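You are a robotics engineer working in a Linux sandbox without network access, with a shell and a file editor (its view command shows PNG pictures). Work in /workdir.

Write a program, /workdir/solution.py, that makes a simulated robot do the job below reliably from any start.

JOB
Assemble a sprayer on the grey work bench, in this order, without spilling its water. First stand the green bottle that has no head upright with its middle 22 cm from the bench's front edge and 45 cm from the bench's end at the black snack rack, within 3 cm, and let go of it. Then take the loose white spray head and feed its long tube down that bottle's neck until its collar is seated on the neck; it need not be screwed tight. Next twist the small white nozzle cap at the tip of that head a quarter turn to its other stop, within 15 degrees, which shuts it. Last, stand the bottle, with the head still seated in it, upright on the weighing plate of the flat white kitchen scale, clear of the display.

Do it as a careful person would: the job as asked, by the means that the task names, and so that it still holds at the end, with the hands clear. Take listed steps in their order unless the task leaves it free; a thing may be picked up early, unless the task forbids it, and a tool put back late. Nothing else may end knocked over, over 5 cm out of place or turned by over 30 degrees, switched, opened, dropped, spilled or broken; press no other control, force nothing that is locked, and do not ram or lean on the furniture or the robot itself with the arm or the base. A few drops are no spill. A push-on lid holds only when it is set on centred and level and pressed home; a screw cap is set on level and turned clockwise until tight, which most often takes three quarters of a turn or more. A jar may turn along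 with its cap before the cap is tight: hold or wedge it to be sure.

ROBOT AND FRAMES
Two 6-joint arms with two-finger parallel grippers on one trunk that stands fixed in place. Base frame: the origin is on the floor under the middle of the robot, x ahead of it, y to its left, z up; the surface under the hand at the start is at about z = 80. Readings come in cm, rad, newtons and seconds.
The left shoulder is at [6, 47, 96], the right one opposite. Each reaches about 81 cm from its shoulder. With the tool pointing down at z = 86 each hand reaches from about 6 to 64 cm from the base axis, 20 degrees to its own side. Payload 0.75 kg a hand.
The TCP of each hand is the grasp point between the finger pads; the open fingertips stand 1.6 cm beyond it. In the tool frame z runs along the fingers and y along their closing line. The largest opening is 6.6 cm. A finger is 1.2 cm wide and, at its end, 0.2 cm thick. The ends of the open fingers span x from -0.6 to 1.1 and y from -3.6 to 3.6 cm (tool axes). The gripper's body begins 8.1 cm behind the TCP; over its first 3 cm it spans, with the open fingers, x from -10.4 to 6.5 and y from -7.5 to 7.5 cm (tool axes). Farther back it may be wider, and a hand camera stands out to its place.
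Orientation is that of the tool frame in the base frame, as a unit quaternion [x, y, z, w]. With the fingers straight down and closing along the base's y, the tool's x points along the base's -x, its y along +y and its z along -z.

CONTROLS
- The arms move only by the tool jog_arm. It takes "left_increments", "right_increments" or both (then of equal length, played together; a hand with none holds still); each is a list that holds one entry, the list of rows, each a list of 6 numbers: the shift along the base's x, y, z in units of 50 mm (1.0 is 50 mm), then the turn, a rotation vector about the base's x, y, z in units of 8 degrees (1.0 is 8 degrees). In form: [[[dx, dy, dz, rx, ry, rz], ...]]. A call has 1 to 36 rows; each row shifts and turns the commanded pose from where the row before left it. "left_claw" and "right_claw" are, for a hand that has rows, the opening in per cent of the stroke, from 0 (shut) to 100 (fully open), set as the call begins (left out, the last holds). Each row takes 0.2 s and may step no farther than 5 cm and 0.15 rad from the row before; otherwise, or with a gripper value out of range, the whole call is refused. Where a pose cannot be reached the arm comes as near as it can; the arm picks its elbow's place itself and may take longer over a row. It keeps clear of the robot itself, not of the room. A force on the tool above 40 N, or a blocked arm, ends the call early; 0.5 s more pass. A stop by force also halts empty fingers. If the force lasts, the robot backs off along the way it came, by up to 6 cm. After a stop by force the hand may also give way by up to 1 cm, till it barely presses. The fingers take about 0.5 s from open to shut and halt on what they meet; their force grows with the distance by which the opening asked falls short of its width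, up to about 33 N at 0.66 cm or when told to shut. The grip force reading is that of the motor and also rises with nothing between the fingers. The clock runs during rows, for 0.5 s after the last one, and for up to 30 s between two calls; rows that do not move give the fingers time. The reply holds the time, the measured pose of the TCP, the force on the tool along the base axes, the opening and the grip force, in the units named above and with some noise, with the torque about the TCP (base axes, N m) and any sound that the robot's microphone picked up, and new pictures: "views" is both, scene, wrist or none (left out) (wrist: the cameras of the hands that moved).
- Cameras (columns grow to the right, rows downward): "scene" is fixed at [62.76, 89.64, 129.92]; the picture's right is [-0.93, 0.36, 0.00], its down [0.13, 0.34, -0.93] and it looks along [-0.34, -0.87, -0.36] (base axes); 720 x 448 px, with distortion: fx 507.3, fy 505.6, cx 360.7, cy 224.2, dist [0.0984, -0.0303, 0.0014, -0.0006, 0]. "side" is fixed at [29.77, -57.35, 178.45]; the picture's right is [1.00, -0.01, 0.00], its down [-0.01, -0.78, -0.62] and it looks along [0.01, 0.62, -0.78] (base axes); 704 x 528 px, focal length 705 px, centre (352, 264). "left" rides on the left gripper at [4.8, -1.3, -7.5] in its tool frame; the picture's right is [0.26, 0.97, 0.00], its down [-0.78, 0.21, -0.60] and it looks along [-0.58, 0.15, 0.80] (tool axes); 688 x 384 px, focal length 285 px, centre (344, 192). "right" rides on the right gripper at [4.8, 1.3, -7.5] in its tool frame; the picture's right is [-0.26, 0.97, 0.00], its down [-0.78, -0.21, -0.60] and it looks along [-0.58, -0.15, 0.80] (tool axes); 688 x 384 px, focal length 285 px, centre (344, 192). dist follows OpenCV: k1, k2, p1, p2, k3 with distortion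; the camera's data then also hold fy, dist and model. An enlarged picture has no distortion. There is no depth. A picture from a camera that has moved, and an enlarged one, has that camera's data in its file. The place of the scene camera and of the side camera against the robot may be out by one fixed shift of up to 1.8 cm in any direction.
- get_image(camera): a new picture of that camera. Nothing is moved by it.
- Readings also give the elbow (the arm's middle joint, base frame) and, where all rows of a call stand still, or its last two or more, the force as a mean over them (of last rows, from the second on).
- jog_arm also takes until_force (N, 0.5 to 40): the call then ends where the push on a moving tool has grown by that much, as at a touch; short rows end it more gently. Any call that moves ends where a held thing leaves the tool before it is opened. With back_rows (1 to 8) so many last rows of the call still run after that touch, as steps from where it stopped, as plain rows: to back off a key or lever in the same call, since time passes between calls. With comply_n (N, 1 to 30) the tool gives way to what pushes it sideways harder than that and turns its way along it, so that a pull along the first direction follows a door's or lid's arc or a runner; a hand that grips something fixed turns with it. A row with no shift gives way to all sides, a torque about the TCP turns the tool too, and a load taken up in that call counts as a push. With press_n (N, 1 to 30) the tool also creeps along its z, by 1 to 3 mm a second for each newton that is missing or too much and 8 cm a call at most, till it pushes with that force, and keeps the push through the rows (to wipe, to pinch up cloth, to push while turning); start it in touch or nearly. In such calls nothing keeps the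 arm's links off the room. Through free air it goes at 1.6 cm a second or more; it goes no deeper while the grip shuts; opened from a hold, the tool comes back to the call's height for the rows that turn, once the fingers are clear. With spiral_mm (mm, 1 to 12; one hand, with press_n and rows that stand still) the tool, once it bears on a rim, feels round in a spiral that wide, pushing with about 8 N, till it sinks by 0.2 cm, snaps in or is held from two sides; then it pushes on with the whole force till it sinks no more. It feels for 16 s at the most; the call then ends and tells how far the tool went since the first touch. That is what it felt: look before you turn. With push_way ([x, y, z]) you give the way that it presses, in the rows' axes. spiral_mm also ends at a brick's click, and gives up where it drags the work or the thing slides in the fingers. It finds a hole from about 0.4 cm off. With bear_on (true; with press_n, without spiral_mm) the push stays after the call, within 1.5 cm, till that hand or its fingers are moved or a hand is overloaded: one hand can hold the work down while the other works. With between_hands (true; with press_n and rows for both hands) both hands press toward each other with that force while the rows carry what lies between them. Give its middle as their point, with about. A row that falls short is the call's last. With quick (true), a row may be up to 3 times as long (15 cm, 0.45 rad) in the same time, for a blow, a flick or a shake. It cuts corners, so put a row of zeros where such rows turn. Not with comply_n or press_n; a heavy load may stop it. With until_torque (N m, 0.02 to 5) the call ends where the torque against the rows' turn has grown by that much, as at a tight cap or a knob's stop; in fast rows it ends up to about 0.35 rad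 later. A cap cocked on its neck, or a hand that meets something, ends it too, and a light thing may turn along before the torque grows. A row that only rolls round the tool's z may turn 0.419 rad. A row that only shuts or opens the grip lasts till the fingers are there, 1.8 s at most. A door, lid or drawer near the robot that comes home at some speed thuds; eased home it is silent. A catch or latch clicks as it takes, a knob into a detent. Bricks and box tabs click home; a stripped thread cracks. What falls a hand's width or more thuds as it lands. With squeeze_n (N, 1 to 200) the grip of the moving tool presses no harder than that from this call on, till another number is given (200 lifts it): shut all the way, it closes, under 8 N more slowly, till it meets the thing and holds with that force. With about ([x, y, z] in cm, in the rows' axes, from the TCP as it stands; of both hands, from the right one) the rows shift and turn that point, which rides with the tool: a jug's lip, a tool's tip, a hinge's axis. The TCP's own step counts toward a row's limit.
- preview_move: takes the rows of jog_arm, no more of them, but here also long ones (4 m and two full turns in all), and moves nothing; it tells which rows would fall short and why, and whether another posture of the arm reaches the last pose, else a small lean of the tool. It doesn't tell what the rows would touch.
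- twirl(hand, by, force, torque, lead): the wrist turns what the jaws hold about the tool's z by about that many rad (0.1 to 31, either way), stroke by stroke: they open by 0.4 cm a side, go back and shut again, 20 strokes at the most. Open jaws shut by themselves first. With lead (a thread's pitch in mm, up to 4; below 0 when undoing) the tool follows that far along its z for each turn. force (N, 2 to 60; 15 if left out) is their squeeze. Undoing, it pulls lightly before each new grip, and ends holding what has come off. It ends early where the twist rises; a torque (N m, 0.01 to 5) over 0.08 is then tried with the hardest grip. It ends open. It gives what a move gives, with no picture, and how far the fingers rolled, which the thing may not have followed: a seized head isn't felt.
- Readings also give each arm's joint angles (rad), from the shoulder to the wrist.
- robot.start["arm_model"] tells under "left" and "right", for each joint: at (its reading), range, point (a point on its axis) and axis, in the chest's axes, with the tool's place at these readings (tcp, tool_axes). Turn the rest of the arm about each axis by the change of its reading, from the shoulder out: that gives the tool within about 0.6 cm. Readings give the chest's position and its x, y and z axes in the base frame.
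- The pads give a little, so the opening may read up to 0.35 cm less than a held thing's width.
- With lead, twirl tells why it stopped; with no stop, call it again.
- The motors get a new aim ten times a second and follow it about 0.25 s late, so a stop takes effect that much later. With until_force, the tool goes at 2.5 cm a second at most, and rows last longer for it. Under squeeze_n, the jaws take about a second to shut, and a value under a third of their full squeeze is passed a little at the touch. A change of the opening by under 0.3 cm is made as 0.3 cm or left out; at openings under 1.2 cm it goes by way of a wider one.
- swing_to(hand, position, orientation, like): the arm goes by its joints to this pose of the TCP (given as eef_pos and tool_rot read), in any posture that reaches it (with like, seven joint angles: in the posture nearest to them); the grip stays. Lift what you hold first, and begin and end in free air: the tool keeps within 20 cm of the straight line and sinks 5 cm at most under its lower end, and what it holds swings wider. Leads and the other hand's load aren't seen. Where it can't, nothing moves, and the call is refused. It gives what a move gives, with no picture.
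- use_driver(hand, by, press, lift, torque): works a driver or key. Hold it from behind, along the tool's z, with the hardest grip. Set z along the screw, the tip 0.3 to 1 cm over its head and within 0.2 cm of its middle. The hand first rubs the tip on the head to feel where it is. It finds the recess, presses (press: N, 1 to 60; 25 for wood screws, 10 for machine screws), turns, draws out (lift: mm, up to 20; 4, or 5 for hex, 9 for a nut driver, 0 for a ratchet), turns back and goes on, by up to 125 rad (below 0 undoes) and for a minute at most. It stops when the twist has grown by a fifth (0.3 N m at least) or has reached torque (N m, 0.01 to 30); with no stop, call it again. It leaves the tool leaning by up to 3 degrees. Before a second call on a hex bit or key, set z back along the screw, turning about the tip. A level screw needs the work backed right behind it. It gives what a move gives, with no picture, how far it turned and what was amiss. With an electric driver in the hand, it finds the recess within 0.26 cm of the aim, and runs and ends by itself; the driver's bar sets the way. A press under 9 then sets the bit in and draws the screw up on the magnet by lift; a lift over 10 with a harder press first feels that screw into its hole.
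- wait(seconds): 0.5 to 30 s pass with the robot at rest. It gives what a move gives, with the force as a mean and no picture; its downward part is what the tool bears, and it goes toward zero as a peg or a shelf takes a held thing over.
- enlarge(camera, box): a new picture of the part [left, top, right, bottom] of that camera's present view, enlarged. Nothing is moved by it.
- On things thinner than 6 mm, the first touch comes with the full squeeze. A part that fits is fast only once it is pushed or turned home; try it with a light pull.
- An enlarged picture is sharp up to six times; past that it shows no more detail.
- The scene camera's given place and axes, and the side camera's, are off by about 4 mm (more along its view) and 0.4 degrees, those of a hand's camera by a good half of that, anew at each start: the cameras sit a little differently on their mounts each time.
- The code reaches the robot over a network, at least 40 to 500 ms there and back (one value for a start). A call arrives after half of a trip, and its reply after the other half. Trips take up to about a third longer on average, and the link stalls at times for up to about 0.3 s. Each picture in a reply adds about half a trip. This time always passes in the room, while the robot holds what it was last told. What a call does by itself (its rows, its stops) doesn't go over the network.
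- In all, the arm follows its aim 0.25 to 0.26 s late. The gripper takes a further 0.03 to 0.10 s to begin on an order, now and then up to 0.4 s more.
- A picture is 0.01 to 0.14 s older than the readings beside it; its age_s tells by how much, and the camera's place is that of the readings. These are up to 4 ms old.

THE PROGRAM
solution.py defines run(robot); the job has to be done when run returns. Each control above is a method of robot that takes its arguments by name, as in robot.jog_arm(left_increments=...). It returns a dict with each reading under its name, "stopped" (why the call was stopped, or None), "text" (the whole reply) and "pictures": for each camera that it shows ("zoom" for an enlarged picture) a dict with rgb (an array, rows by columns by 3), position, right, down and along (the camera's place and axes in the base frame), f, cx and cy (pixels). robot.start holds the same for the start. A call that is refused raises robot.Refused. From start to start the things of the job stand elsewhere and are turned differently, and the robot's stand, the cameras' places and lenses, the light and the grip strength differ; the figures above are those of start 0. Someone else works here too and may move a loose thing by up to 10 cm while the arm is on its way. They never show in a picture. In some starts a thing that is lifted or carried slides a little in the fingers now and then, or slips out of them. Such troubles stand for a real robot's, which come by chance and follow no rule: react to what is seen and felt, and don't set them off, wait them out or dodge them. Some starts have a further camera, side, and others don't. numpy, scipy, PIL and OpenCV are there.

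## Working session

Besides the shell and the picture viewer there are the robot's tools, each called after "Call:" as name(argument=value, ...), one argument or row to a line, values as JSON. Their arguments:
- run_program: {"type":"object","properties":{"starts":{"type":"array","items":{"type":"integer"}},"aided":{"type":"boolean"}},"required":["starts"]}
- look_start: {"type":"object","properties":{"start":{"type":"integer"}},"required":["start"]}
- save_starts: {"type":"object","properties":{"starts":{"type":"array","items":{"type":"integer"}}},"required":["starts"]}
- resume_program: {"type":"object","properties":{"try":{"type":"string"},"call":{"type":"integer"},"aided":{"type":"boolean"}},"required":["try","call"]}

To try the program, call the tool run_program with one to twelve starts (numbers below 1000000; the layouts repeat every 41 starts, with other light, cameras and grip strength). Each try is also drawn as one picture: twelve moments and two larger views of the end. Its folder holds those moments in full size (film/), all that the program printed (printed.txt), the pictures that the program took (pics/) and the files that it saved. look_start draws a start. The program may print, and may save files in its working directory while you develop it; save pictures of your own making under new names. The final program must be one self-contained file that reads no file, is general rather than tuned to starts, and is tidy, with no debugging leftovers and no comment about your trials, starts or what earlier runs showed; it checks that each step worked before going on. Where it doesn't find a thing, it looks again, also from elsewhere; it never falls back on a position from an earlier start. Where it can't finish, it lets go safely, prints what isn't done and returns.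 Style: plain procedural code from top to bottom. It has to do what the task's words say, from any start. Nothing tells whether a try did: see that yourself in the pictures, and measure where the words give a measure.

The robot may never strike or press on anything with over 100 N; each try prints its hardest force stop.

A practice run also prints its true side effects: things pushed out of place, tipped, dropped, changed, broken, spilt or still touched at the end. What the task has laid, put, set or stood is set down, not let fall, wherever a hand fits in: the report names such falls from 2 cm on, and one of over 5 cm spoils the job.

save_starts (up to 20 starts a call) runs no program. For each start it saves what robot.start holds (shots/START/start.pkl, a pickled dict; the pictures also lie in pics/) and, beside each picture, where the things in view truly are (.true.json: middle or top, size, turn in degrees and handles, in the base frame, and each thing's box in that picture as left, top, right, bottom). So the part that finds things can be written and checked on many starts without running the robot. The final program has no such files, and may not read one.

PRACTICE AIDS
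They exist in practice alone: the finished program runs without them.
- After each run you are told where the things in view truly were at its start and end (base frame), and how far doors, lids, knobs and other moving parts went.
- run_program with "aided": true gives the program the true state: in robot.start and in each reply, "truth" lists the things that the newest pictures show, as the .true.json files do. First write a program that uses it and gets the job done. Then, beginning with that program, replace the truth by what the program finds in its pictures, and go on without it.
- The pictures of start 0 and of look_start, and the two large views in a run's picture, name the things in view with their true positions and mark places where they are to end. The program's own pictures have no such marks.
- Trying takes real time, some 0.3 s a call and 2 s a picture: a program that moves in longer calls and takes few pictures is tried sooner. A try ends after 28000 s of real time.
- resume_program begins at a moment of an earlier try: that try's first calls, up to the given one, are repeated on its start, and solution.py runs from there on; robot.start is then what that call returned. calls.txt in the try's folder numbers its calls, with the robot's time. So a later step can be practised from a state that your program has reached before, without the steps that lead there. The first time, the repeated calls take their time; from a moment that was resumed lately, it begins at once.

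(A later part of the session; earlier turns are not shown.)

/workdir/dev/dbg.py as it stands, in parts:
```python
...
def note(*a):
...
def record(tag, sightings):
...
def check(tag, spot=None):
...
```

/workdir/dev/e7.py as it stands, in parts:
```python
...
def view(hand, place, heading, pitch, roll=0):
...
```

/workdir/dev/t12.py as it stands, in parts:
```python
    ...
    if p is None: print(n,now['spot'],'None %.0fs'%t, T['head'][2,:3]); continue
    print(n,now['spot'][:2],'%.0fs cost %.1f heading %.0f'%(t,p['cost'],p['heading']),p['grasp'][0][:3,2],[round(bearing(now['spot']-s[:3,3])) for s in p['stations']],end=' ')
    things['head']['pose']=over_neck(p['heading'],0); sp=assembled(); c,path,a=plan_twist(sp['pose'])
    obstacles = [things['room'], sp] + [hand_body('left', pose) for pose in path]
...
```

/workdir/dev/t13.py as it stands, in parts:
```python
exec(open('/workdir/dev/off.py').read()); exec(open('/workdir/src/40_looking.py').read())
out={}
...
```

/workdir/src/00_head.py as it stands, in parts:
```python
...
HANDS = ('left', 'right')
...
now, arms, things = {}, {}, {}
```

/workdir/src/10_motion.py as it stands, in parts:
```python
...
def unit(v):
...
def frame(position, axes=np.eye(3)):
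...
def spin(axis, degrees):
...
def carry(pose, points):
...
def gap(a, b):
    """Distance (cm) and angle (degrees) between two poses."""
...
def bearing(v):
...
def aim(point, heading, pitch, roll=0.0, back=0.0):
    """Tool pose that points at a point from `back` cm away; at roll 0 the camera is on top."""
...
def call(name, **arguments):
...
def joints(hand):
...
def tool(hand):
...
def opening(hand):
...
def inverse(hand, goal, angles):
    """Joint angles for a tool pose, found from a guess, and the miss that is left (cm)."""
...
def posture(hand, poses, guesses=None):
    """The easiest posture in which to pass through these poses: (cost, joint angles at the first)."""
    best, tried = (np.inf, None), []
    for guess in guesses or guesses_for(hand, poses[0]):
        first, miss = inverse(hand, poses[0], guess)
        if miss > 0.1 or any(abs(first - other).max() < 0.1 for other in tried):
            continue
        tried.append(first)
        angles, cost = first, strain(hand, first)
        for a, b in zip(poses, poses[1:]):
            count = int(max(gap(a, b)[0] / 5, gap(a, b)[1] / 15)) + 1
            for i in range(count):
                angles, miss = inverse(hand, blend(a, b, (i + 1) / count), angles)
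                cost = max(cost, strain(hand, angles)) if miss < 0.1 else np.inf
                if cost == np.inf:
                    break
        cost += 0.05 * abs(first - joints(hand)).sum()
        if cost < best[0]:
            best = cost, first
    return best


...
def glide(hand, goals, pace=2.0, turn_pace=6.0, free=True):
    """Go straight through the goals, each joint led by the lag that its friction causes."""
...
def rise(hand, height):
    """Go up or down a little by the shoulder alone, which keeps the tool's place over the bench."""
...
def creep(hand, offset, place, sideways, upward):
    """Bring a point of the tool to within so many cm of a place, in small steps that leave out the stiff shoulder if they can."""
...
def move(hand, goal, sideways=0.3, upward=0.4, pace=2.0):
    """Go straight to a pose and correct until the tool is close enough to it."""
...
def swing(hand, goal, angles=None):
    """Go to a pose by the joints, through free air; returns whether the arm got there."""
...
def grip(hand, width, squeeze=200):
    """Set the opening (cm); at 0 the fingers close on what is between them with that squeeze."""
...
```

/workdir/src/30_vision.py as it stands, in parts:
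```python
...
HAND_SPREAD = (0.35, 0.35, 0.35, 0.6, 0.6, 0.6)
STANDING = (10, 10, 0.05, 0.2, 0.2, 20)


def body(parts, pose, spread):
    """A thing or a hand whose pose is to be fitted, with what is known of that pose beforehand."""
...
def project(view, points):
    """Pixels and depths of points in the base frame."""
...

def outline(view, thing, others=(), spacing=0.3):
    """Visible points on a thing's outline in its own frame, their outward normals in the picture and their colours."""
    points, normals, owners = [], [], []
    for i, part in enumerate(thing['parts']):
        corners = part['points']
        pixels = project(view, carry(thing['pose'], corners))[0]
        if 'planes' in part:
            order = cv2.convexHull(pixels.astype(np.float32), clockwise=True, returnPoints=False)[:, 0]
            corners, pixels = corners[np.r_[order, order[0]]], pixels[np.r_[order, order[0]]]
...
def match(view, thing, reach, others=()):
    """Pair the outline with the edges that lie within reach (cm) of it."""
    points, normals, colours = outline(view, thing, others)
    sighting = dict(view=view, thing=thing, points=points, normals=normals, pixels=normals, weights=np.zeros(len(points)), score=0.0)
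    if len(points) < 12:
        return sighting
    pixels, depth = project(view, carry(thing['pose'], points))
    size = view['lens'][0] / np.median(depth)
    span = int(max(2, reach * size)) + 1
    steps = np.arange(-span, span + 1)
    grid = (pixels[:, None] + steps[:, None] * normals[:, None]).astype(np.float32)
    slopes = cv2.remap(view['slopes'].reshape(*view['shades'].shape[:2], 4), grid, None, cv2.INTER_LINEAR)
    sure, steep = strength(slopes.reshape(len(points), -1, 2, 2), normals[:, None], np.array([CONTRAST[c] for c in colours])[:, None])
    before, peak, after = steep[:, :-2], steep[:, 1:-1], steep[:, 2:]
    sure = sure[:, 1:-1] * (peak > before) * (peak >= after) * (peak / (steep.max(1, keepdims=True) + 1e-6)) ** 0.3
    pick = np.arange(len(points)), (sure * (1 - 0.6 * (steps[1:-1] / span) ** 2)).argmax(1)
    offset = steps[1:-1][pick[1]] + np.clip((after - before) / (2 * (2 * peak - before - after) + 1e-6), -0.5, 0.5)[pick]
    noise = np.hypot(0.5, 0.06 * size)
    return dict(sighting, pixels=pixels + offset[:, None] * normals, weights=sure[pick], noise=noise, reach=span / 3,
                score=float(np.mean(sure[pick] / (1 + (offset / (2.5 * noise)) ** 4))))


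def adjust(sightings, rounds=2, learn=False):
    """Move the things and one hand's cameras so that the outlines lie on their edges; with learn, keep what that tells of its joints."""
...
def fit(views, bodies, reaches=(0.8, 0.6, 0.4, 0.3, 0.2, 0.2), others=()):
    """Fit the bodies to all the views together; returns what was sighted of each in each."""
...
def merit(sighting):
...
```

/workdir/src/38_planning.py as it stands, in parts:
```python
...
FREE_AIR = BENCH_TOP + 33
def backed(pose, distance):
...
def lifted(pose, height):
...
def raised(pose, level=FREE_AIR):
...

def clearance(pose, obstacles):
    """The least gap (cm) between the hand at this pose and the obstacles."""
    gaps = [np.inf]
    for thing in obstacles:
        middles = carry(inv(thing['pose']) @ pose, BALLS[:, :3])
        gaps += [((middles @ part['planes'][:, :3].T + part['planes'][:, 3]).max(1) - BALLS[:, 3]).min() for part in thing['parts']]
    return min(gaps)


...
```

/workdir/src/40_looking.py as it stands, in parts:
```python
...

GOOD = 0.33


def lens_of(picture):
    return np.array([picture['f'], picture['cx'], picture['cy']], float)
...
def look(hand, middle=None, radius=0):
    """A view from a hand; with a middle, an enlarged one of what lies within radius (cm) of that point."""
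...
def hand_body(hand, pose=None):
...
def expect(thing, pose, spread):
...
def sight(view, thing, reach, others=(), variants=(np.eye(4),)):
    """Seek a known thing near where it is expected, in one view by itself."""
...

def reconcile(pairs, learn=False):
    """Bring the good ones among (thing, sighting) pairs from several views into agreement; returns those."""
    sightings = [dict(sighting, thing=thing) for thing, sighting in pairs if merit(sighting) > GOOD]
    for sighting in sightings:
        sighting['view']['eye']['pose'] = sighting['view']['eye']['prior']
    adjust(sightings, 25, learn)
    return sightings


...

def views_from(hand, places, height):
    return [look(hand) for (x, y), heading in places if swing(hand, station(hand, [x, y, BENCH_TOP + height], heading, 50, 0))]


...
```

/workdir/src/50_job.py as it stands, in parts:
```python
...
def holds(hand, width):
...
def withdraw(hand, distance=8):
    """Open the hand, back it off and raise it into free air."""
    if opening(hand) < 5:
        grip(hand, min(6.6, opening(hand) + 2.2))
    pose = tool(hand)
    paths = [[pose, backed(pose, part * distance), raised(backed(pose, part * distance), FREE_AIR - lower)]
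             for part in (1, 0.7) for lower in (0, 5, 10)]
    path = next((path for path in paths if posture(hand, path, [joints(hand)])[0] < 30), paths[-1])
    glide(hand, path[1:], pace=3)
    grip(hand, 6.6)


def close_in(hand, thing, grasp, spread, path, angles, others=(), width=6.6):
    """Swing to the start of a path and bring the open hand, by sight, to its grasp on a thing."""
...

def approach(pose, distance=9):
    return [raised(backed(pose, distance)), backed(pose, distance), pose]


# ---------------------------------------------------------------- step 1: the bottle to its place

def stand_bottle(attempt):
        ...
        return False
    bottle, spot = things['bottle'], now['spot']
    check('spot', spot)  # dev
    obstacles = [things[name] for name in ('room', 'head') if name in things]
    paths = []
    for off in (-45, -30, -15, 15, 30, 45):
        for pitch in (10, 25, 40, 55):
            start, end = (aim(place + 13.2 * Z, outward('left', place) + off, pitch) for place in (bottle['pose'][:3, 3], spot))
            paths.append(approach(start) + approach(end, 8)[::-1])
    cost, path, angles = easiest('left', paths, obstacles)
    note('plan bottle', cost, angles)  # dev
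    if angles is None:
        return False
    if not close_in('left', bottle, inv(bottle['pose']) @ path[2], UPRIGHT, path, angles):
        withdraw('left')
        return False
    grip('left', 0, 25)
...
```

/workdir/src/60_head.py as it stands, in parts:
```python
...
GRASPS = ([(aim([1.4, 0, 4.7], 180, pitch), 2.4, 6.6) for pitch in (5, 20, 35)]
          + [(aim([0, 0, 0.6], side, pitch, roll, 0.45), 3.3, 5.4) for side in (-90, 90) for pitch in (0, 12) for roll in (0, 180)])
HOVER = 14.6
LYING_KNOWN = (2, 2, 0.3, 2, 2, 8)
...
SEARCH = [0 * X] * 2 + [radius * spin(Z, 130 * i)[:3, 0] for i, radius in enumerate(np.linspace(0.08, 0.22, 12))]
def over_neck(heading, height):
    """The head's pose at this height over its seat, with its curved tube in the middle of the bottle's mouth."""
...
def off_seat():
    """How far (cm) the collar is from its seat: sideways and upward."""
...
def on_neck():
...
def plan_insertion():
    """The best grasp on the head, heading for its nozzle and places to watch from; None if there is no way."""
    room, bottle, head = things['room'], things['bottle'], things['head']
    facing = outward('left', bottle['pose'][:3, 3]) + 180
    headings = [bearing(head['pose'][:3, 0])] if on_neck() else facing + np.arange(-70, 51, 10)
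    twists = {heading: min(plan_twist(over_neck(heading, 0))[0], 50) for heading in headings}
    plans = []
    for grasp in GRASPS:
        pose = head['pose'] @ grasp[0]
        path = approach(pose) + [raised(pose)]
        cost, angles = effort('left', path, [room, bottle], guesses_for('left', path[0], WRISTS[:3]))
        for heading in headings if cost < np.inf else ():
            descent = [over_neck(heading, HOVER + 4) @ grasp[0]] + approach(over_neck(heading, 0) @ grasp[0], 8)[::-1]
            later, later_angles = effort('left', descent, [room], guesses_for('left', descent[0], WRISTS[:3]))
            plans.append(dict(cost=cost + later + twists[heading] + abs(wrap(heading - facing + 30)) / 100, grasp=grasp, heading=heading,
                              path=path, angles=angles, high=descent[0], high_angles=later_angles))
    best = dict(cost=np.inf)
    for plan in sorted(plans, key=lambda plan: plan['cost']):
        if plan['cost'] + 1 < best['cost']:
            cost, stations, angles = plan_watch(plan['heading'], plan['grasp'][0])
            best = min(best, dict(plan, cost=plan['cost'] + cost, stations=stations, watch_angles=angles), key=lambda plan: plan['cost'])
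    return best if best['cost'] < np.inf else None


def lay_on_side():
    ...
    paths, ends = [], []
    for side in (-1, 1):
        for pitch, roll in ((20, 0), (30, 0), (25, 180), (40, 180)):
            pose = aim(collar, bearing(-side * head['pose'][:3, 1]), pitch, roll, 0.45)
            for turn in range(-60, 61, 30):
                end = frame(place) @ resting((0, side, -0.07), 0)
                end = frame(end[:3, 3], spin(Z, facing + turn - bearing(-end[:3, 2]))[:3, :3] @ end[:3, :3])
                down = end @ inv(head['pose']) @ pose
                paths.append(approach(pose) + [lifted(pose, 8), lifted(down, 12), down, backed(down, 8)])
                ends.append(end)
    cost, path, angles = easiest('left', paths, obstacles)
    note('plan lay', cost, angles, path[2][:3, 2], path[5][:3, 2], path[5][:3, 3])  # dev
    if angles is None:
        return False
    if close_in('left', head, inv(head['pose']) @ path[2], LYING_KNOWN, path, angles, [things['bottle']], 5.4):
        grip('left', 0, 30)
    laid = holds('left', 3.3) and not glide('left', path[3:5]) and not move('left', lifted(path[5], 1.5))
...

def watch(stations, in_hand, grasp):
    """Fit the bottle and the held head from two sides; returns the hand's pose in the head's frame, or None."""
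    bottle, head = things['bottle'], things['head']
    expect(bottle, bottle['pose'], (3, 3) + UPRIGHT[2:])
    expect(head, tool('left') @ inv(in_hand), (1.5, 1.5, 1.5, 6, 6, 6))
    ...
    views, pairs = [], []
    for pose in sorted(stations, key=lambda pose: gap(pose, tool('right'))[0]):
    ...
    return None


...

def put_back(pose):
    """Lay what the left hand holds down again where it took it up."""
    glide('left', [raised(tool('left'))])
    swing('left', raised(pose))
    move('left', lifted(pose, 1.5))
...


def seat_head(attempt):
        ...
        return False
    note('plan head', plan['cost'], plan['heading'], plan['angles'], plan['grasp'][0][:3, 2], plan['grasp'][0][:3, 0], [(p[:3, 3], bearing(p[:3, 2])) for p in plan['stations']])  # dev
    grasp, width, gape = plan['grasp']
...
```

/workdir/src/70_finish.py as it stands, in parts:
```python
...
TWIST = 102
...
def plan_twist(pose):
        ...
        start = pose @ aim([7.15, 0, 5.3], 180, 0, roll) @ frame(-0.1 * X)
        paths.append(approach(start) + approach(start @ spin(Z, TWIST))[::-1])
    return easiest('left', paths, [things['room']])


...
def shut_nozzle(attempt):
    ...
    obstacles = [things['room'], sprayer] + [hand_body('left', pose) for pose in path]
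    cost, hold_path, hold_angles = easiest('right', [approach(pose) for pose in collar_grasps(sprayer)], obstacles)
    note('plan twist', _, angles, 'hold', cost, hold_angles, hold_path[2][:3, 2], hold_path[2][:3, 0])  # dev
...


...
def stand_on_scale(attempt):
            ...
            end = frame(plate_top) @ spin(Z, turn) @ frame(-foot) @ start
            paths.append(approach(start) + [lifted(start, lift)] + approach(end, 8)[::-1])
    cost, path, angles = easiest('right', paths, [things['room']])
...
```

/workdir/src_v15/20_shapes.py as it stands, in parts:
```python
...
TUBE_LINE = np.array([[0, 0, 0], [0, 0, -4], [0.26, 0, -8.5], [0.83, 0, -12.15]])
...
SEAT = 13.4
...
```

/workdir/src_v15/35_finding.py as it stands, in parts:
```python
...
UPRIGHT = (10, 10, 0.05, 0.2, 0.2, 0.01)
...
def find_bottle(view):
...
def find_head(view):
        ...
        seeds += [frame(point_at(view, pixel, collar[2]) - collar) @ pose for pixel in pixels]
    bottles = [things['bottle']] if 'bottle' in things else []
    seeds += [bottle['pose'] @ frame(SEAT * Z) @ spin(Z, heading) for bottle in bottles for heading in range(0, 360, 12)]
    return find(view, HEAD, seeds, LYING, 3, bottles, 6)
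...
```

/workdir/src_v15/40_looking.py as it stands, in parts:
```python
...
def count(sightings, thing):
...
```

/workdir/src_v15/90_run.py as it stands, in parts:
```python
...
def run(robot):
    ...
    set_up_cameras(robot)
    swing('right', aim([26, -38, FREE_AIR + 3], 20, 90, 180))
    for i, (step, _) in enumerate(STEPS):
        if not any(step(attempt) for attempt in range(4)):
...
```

View /workdir/pics/m.png

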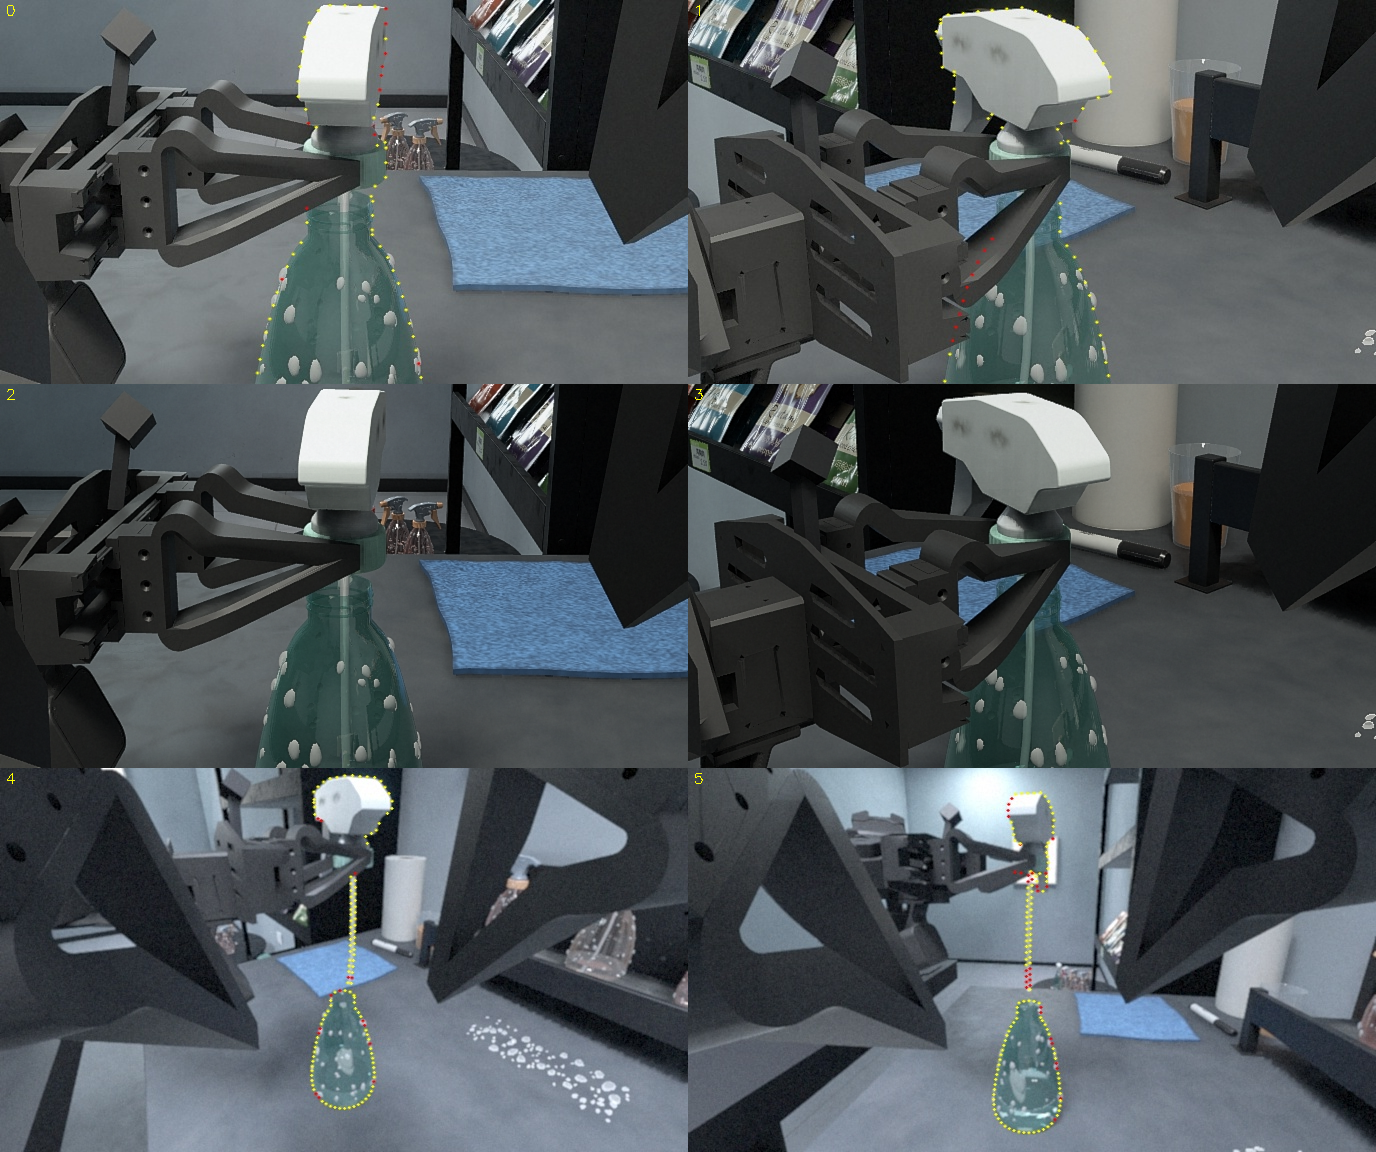

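```bash
cd /workdir && python3 - <<'EOF'
def sub(path, old, new, n=1):
    s=open(path).read(); assert s.count(old)>=1, (path, old); open(path,'w').write(s.replace(old,new) if n==0 else s.replace(old,new,n))
p='src/10_motion.py'
sub(p,'''        first, miss = inverse(hand, poses[0], guess)
        if miss > 0.1 or any(''','''        first, miss = inverse(hand, poses[0], guess)
        if first[4] * guess[4] < 0:
            first, miss = inverse(hand, poses[0], first * (1, 1, 1, 1, -1, 1) - np.pi * np.sign(first) * (0, 0, 0, 1, 0, 1))
        if miss > 0.1 or first[4] * guess[4] < 0 or any(''')
p='src/35_finding.py'
sub(p,'''    bottles = [things['bottle']] if 'bottle' in things else []
''','''    bottles = [sighting['thing'] for sighting in [find_bottle(view)] if merit(sighting) > GOOD]
''')
p='src/40_looking.py'
sub(p,"GOOD = 0.33\n\n\n","")
sub(p,"def reconcile(pairs, learn=False):","def reconcile(pairs, learn=False, least=GOOD):")
sub(p,"for thing, sighting in pairs if merit(sighting) > GOOD]","for thing, sighting in pairs if merit(sighting) > least]")
sub(p,'''def views_from(hand, places, height):
    return''','''def park(hand):
    """Take a hand to its own side, out of the other's way."""
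    side = 1 if hand == 'left' else -1
    swing(hand, aim([26, 38 * side, FREE_AIR + 3], -20 * side, 90, 180))


def views_from(hand, places, height):
    park(HANDS[hand == 'left'])
    return''')
p='src/30_vision.py'
sub(p,"STANDING = (10, 10, 0.05, 0.2, 0.2, 20)\n","STANDING = (10, 10, 0.05, 0.2, 0.2, 20)\n# The merit from which a sighting counts by itself, and that from which it counts for a thing that is being followed.\nGOOD, FAIR = 0.33, 0.2\n")
sub(p,"    points, normals, colours = outline(view, thing, others)\n","    spacing = np.clip(3 * project(view, thing['pose'][:3, 3])[1] / view['lens'][0], 0.17, 0.3)\n    points, normals, colours = outline(view, thing, others, spacing)\n")
sub(p,"def outline(view, thing, others=(), spacing=0.3):","def outline(view, thing, others, spacing):")
sub('src/90_run.py',"    swing('right', aim([26, -38, FREE_AIR + 3], 20, 90, 180))\n","")
p='src/60_head.py'
s=open(p).read()
a=s.index("def watch("); b=s.index("def put_back(")
s=s[:a]+'''def watch(plan, in_hand):
    """Fit the bottle and the held head from two sides; returns whether they were seen. If not, the head is where the hand puts it."""
    bottle, head, grasp = things['bottle'], things['head'], plan['grasp']
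    expect(head, tool('left') @ inv(in_hand), (1.5, 1.5, 1.5, 6, 6, 6))
    near = off_seat()[1] < 4
    expect(bottle, bottle['pose'], (0.7 if near else 3,) * 2 + UPRIGHT[2:])
    slips = [grasp @ spin(Y, a) @ spin(X, b) @ spin(Z, c) @ inv(grasp) for a in range(-20, 21, 5) for b in (-5, 0, 5) for c in (-5, 0, 5)]
    views, pairs = [], []
    for pose in sorted(plan['stations'], key=lambda pose: gap(pose, tool('right'))[0]):
        glide('right', [pose], pace=4, turn_pace=7.5)
        views.append(look('right', bottle['pose'][:3, 3] + SEAT * Z, 9) if near else look('right'))
        left_hand = hand_body('left', head['prior'] @ grasp)
        pairs.append((bottle, sight(views[-1], bottle, 2 if near else 11, [left_hand] if near else [])))
        record('watch bottle', [pairs[-1][1]])  # dev
        pairs.append((head, sight(views[-1], head, 2 if near else 4, [bottle, left_hand], slips)))
        record('watch head', [pairs[-1][1]])  # dev
    if len(reconcile(pairs, least=FAIR)) == 4:
        sightings = fit(views, [bottle, head], (0.4, 0.3, 0.2, 0.2), [hand_body('left', head['pose'] @ grasp)])
        record('watch', sightings)  # dev
        check('watch')  # dev
        merits = np.reshape([merit(s) for s in sightings], (2, 2))
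        if merits.min() > FAIR and merits.mean(0).min() > GOOD:
            adjust(sightings, learn=True)
            return True
    note('watch failed')  # dev
    bottle['pose'], head['pose'] = bottle['prior'], head['prior']
    return False


def hand_in_head():
    return inv(things['head']['pose']) @ tool('left')


def feed_tube(plan):
    """Line the tube's tip up with the neck by sight and lower it in; returns the hand's pose in the head's frame, or None."""
    heading, in_hand, misses = plan['heading'], plan['grasp'], 0
    for _ in range(8):
        if not holds('left', plan['width']) or misses > 1:
            break
        seen = watch(plan, in_hand)
        in_hand, height = hand_in_head(), off_seat()[1]
        pose, goal = things['head']['pose'], over_neck(heading, height)
        miss = norm((carry(pose, TUBE_LINE[-1]) - carry(goal, TUBE_LINE[-1]))[:2])
        note('feed', height, 'miss %.2f' % miss, 'gap', np.array(gap(pose, goal)))  # dev
        if seen and height < 11.5 and miss < 1.2:
            move('left', over_neck(heading, 2) @ in_hand, pace=1.2)
            return in_hand
        if height < 13:
            glide('left', [lifted(tool('left'), HOVER - height)], pace=1.2)
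        misses += not seen
        lined_up = seen and height > 13 and miss < 0.45 and gap(pose, goal)[1] < 4
        move('left', over_neck(heading, 9.5 if lined_up else HOVER + 2 * (not seen)) @ in_hand, 0.15, 0.5, 1.2)
    return None


def is_seated():
    return off_seat()[0] < 0.6 and off_seat()[1] < 0.42


def set_collar(plan, in_hand):
    """Put the collar down over the neck, again and again until it sinks to its seat; returns whether it did."""
    heading, head = plan['heading'], things['head']
    for shift in SEARCH:
        if not holds('left', plan['width']):
            return False
        watch(plan, in_hand)
        note('collar', np.array(off_seat()), 'gap', np.array(gap(head['pose'], over_neck(heading, off_seat()[1]))))  # dev
        if is_seated():
            return True
        in_hand, level = hand_in_head(), tool('left')[2, 3] - off_seat()[1]
        if off_seat()[1] < 1.2:
            rise('left', 1.8 - off_seat()[1])
        if gap(head['pose'], over_neck(heading, 0))[1] > 2.5 or off_seat()[0] > 0.6:
            move('left', over_neck(heading, 1.9) @ in_hand, pace=1)
        creep('left', inv(in_hand)[:3, 3], things['bottle']['pose'][:3, 3] + (SEAT + 1.7) * Z + shift, 0.05, 0.45)
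        rise('left', level - 0.9 - tool('left')[2, 3])
        call('wait', seconds=1)
        note('peck', shift, 'height by reading', tool('left')[2, 3] - level)  # dev
        check('peck')  # dev
        if tool('left')[2, 3] > level + 0.5 and shift is not SEARCH[-1]:
            rise('left', 1.1)
    return watch(plan, in_hand) and is_seated()


'''+s[b:]
s=s.replace('''    for grasp in GRASPS:
        pose = head['pose'] @ grasp[0]''','''    for grasp, width, gape in GRASPS:
        pose = head['pose'] @ grasp''').replace("@ grasp[0]] + approach(over_neck(heading, 0) @ grasp[0], 8)","@ grasp] + approach(over_neck(heading, 0) @ grasp, 8)")
s=s.replace("grasp=grasp, heading=heading,\n                              path=path,","grasp=grasp, width=width,\n                              gape=gape, heading=heading, path=path,").replace("plan['grasp'][0])","plan['grasp'])")
a=s.index("    note('plan head'")
s=s[:a]+'''    note('plan head', plan['cost'], plan['heading'], plan['angles'], plan['high_angles'], plan['grasp'][:3, 2], [round(bearing(p[:3, 2])) for p in plan['stations']])  # dev
    grasp, inside = plan['grasp'], on_neck()
    if close_in('left', things['head'], grasp, LYING_KNOWN, plan['path'], plan['angles'], [things['bottle']], plan['gape']):
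        grip('left', 0, 30)
    check('grip head')  # dev
    taken, in_hand = tool('left'), None
    if holds('left', plan['width']) and inside:
        in_hand = grasp if swing('right', plan['stations'][0], plan['watch_angles']) else None
    elif holds('left', plan['width']):
        glide('left', [lifted(taken, 3), raised(taken)])
        if (holds('left', plan['width']) and swing('left', plan['high'], plan['high_angles'])
                and not move('left', over_neck(plan['heading'], HOVER + 1) @ grasp, 0.6, 0.8)
                and swing('right', plan['stations'][0], plan['watch_angles'])):
            in_hand = feed_tube(plan)
        if in_hand is None and opening('left') > 0.5:
            put_back(taken)
    seated = in_hand is not None and set_collar(plan, in_hand)
    withdraw('left')
    withdraw('right', 0)
    check('seated')  # dev
    return seated
'''
open(p,'w').write(s)
sub('dev/t12.py',"p['grasp'][0][:3,2]","p['grasp'][:3,2],p['angles'],p['high_angles']")
sub('dev/t12.py',"    things['head']['pose']=over_neck","    if os.environ.get('SHORT'): print(flush=True); continue\n    things['head']['pose']=over_neck")
EOF
dev/build.sh && (SHORT=1 timeout 560 python3 dev/t12.py $(seq 0 2 40) > /tmp/a.txt 2>&1 & SHORT=1 timeout 560 python3 dev/t12.py $(seq 3 2 40) > /tmp/b.txt 2>&1; wait; cat /tmp/a.txt /tmp/b.txt | sort -n | sed 's/  */ /g' | cut -c1-170)
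```

```text
1392 solution.py
0 [49. 11.] 3s cost 0.9 heading 110 [-0.94 0. -0.34] [ 0.56 -0.25 1.61 -0.08 1.82 2.03] [0.46 0.16 1.45 1.12 0.81 1.86] [30, 94] 
2 [49. 1. 80.] None 2s [-0.03 0. -1. ]
3 [49. 6.] 3s cost 0.9 heading 106 [-0.94 0. -0.34] [ 0.71 -0.09 1.44 -0.07 1.84 2.2 ] [0.54 0.27 1.29 1.07 0.81 1.93] [19, 83] 
4 [44. 6.] 3s cost 0.8 heading 103 [-0.94 0. -0.34] [ 0.76 -0.16 1.51 -0.06 1.85 2.33] [0.58 0.15 1.46 1.12 0.81 1.86] [14, 78] 
5 [44. 11.] 3s cost 0.9 heading 107 [-0.94 0. -0.34] [ 0.71 -0.35 1.7 -0.07 1.85 2.24] [0.49 0.03 1.61 1.16 0.81 1.8 ] [25, 89] 
6 [49. 6.] 2s cost 6.5 heading 106 [-1. 0. -0.09] [0.27 0.53 0.56 0.19 2. 1.93] [0.52 0.26 1.49 1.62 0.76 1.41] [19, 83] 
7 [44. 11.] 3s cost 0.9 heading 107 [-0.94 0. -0.34] [ 0.43 0.12 1.18 -0.08 1.87 1.98] [0.49 0.03 1.61 1.16 0.81 1.8 ] [25, 89] 
8 [49. 6. 80.] None 2s [ 0.97 -0. 0.23]
9 [44. 6.] 3s cost 0.9 heading 103 [-0.94 0. -0.34] [ 0.73 -0.11 1.46 -0.06 1.85 2.37] [0.58 0.15 1.46 1.12 0.81 1.86] [31, 95] 
10 [44. 11.] 3s cost 0.8 heading 107 [-0.94 0. -0.34] [ 0.63 -0.05 1.39 -0.07 1.84 2.21] [0.49 0.03 1.61 1.16 0.81 1.8 ] [25, 89] 
11 [49. 11.] 3s cost 0.9 heading 110 [-0.94 0. -0.34] [ 0.66 -0.24 1.59 -0.07 1.83 2.24] [0.46 0.16 1.46 1.12 0.81 1.86] [14, 78] 
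12 [44. 6.] 2s cost 1.8 heading 103 [-1. 0. -0.09] [0.32 0.33 0.89 0.17 1.85 1.97] [0.56 0.15 1.64 1.66 0.79 1.35] [15, 79] 
13 [44. 11.] 3s cost 0.9 heading 107 [-1. 0. -0.09] [ 0.24 -0.02 1.37 0.17 1.72 2. ] [0.47 0.04 1.78 1.69 0.81 1.31] [25, 89] 
14 [44. 11. 80.] None 2s [-0.15 0. -0.99]
15 [44. 11.] 3s cost 0.8 heading 107 [-0.94 0. -0.34] [ 0.45 0. 1.34 -0.08 1.84 1.97] [0.49 0.03 1.61 1.16 0.81 1.8 ] [25, 89] 
16 [44. 11. 80.] None 2s [ 0.09 0. -1. ]
17 [44. 11.] 3s cost 0.9 heading 107 [-0.94 0. -0.34] [ 0.62 -0.26 1.62 -0.07 1.83 2.24] [0.49 0.03 1.61 1.16 0.81 1.8 ] [25, 89] 
18 [49. 6.] 2s cost 6.6 heading 106 [-1. 0. -0.09] [0.29 0.53 0.56 0.18 1.99 1.97] [0.52 0.26 1.49 1.62 0.76 1.41] [19, 83] 
19 [44. 11.] 3s cost 0.9 heading 107 [-0.94 0. -0.34] [ 0.62 -0.2 1.56 -0.07 1.83 2.11] [0.49 0.03 1.61 1.16 0.81 1.8 ] [25, 89] 
20 [44. 6.] 3s cost 0.9 heading 103 [-1. 0. -0.09] [0.36 0.14 1.17 0.17 1.77 1.91] [0.56 0.14 1.64 1.66 0.79 1.35] [15, 79] 
21 [44. 11.] 2s cost 1.0 heading 107 [-1. 0. -0.09] [0.2 0.19 1.1 0.17 1.79 1.97] [0.47 0.03 1.78 1.69 0.81 1.31] [25, 89] 
22 [54. 11.] 6s cost 4.8 heading 83 [ 0. -1. 0.] [ 0.3 0.01 1.32 -0.07 1.81 1.51] [ 0.89 0.34 1.56 -1.89 0.83 -1.12] [51, 91] 
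23 [44. 6. 80.] None 2s [ 0.09 -0. -1. ]
24 [44. 1.] 3s cost 0.8 heading 100 [-0.94 0. -0.34] [ 0.85 -0.04 1.39 -0.06 1.86 2.41] [0.66 0.28 1.28 1.07 0.81 1.94] [4, 68] 
25 [49. 6.] 3s cost 0.9 heading 106 [-0.94 0. -0.34] [ 0.66 -0.07 1.42 -0.07 1.84 2.2 ] [0.54 0.27 1.29 1.07 0.81 1.93] [19, 83] 
26 [49. 6.] 2s cost 1.7 heading 106 [-1. 0. -0.09] [0.3 0.34 0.88 0.18 1.88 1.83] [0.52 0.26 1.48 1.62 0.76 1.41] [19, 83] 
27 [44. 11.] 2s cost 1.1 heading 107 [-1. 0. -0.09] [0.2 0.26 1. 0.17 1.82 1.95] [0.47 0.04 1.78 1.69 0.81 1.31] [25, 89] 
28 [44. 11.] 2s cost 6.0 heading 107 [-1. 0. -0.09] [0.23 0.5 0.61 0.18 1.94 1.94] [0.47 0.04 1.78 1.69 0.81 1.31] [25, 89] 
29 [44. 6.] 3s cost 0.9 heading 103 [-0.94 0. -0.34] [ 0.76 -0.26 1.62 -0.07 1.84 2.3 ] [0.58 0.15 1.46 1.12 0.81 1.86] [31, 95] 
30 [49. 6.] 3s cost 0.9 heading 106 [-0.94 0. -0.34] [ 0.67 -0.06 1.41 -0.07 1.84 2.25] [0.54 0.27 1.29 1.07 0.81 1.93] [19, 83] 
31 [44. 11.] 3s cost 1.4 heading 107 [-1. 0. -0.09] [0.17 0.31 0.92 0.18 1.89 1.73] [0.47 0.04 1.78 1.69 0.81 1.31] [25, 89] 
32 [44. 1.] 3s cost 0.8 heading 100 [-0.94 0. -0.34] [ 0.89 -0.06 1.4 -0.04 1.87 2.58] [0.66 0.28 1.28 1.07 0.81 1.94] [4, 68] 
33 [54. 6.] 3s cost 0.8 heading 109 [-0.94 0. -0.34] [ 0.6 0.06 1.27 -0.08 1.86 2.13] [0.5 0.41 1.08 1.01 0.84 2.03] [8, 72] 
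34 [49. 6.] 3s cost 0.9 heading 106 [-0.94 0. -0.34] [ 0.77 -0.13 1.49 -0.06 1.84 2.29] [0.54 0.27 1.29 1.07 0.81 1.93] [19, 83] 
35 [44. 1.] 3s cost 0.9 heading 100 [-0.94 0. -0.34] [ 0.89 -0.04 1.38 -0.06 1.86 2.47] [0.66 0.28 1.28 1.07 0.81 1.94] [4, 68] 
36 [54. 6.] 3s cost 0.8 heading 109 [-0.94 0. -0.34] [ 0.62 0.06 1.27 -0.07 1.87 2.25] [0.5 0.41 1.08 1.01 0.83 2.03] [8, 72] 
37 [54. 6. 80.] None 2s [0.97 0. 0.26]
38 [44. 11.] 3s cost 0.9 heading 107 [-1. 0. -0.09] [0.21 0.22 1.05 0.18 1.82 1.85] [0.47 0.04 1.78 1.69 0.81 1.31] [25, 89] 
39 [49. 6.] 4s cost 5.7 heading 76 [ 0. -0.98 -0.21] [ 0.52 0.45 0.72 -0.29 1.9 1.22] [ 1.01 0.3 1.48 -1.48 0.75 -1.49] [51, 99] 
40 [49. 11.] 3s cost 0.9 heading 110 [-0.94 0. -0.34] [ 0.59 -0.2 1.56 -0.07 1.84 2.24] [0.46 0.16 1.45 1.12 0.81 1.86] [30, 94] 
```

```bash
cd /workdir && python3 - <<'EOF'
import re
def sub(path, old, new, n=1):
    s=open(path).read(); assert s.count(old)>=1, (path, old); open(path,'w').write(s.replace(old,new) if n==0 else s.replace(old,new,n))
p='src/38_planning.py'
sub(p,'''def clearance(''','''def aloft(hand, pose):
    """A pose in free air above this one, drawn in toward the shoulder as far as the arm's length asks."""
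    arm, pose = arms[hand], raised(pose)
    reach = carry(pose @ inv(arm['tool']), arm['point'][4]) - (*arm['point'][0, :2], arm['point'][1, 2])
    excess = max(0.0, norm(reach[:2]) - np.sqrt(max(0.0, 55 ** 2 - reach[2] ** 2)))
    return frame(-excess * unit(reach * (1, 1, 0))) @ pose


def approach(hand, pose, distance=9):
    return [aloft(hand, backed(pose, distance)), backed(pose, distance), pose]


def clearance(''')
p='src/50_job.py'
sub(p,'''def approach(pose, distance=9):
    return [raised(backed(pose, distance)), backed(pose, distance), pose]


''','')
sub(p,'''    pose = tool(hand)
    paths = [[pose, backed(pose, part * distance), raised(backed(pose, part * distance), FREE_AIR - lower)]
             for part in (1, 0.7) for lower in (0, 5, 10)]
    path = next((path for path in paths if posture(hand, path, [joints(hand)])[0] < 30), paths[-1])
    glide(hand, path[1:], pace=3)
''','''    glide(hand, approach(hand, tool(hand), distance)[1::-1], pace=3)
''')
sub(p,"approach(start) + approach(end, 8)[::-1]","approach('left', start) + approach('left', end, 8)[::-1]")
p='src/60_head.py'
sub(p,"approach(pose) + [raised(pose)]","approach('left', pose) + [lifted(pose, 3), aloft('left', pose)]")
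sub(p,"approach(over_neck(heading, 0) @ grasp, 8)","approach('left', over_neck(heading, 0) @ grasp, 8)")
sub(p,"approach(pose) + [lifted(pose, 8)","approach('left', pose) + [lifted(pose, 8)")
sub(p,"swing('left', raised(pose))","swing('left', aloft('left', pose))")
sub(p,"[lifted(taken, 3), raised(taken)]","[lifted(taken, 3), aloft('left', taken)]")
p='src/70_finish.py'
sub(p,"approach(start) + approach(start @ spin(Z, TWIST))","approach('left', start) + approach('left', start @ spin(Z, TWIST))")
sub(p,"[approach(pose) for pose","[approach('right', pose) for pose")
sub(p,"approach(start) + [lifted(start, lift)] + approach(end, 8)","approach('right', start) + [lifted(start, lift)] + approach('right', end, 8)")
sub('dev/t12.py',"approach(","approach('right', ",0)
EOF
grep -n "raised(" src/*.py; dev/build.sh && (SHORT=1 timeout 560 python3 dev/t12.py 6 8 18 28 > /tmp/a.txt 2>&1 & timeout 560 python3 dev/t12.py 37 39 12 > /tmp/b.txt 2>&1; wait; cat /tmp/a.txt /tmp/b.txt | sort -n | sed 's/  */ /g' | cut -c1-270)
```

```text
src/10_motion.py:274:            glide(hand, [raised(forward(hand, start + part * (angles - start))[0], level) for part in np.linspace(0.1, 1, 10)], 3, 7.5)
src/38_planning.py:18:def raised(pose, level=FREE_AIR):
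src/38_planning.py:24:    arm, pose = arms[hand], raised(pose)
src/60_head.py:198:    glide('left', [raised(tool('left'))])
1396 solution.py
6 [49. 6.] 3s cost 0.9 heading 106 [-0.94 0. -0.34] [ 0.42 0.21 1.06 -0.08 1.91 1.97] [0.54 0.27 1.29 1.07 0.81 1.93] [19, 83] 
8 [49. 6.] 3s cost 0.8 heading 106 [-1. 0. -0.09] [0.3 0.21 1.06 0.15 1.84 1.78] [0.52 0.26 1.48 1.62 0.76 1.41] [19, 83] 
12 [44. 6.] 3s cost 0.8 heading 103 [-0.94 0. -0.34] [ 0.48 0.21 1.06 -0.08 1.9 2.04] [0.58 0.15 1.46 1.12 0.81 1.86] [15, 79] twist 0.2 hold 1.1 1s 14 [-0.91 -0.42] carry 0.1 3s 14 [-0.91 -0.42] -11 [ 59.1 -17. ]
18 [49. 6.] 3s cost 0.9 heading 106 [-0.94 0. -0.34] [ 0.43 0.21 1.06 -0.08 1.9 2.01] [0.54 0.27 1.29 1.07 0.81 1.93] [19, 83] 
28 [44. 11.] 3s cost 0.9 heading 107 [-0.94 0. -0.34] [ 0.37 0.21 1.06 -0.09 1.88 2. ] [0.49 0.03 1.61 1.16 0.81 1.81] [25, 89] 
37 [54. 6.] 3s cost 0.9 heading 110 [-1. 0. -0.09] [0.26 0.22 1.06 0.17 1.8 1.97] [0.48 0.38 1.29 1.56 0.74 1.51] [8, 72] twist 0.2 hold 1.3 0s 18 [ 0.98 -0.17] carry 0.2 2s 28 [-0.91 -0.42] 3 [ 66. -17.]
39 [49. 6.] 5s cost 2.1 heading 76 [ 0. -1. 0.] [ 0.39 0.21 1.06 -0.07 1.85 1.18] [ 1.02 0.33 1.58 -1.9 0.83 -1.11] [43, 99] twist 0.2 hold 2.3 1s 81 [ 0.91 -0.42] carry 0.1 2s 21 [-0.91 -0.42] -29 [ 58.3 -17. ]
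```

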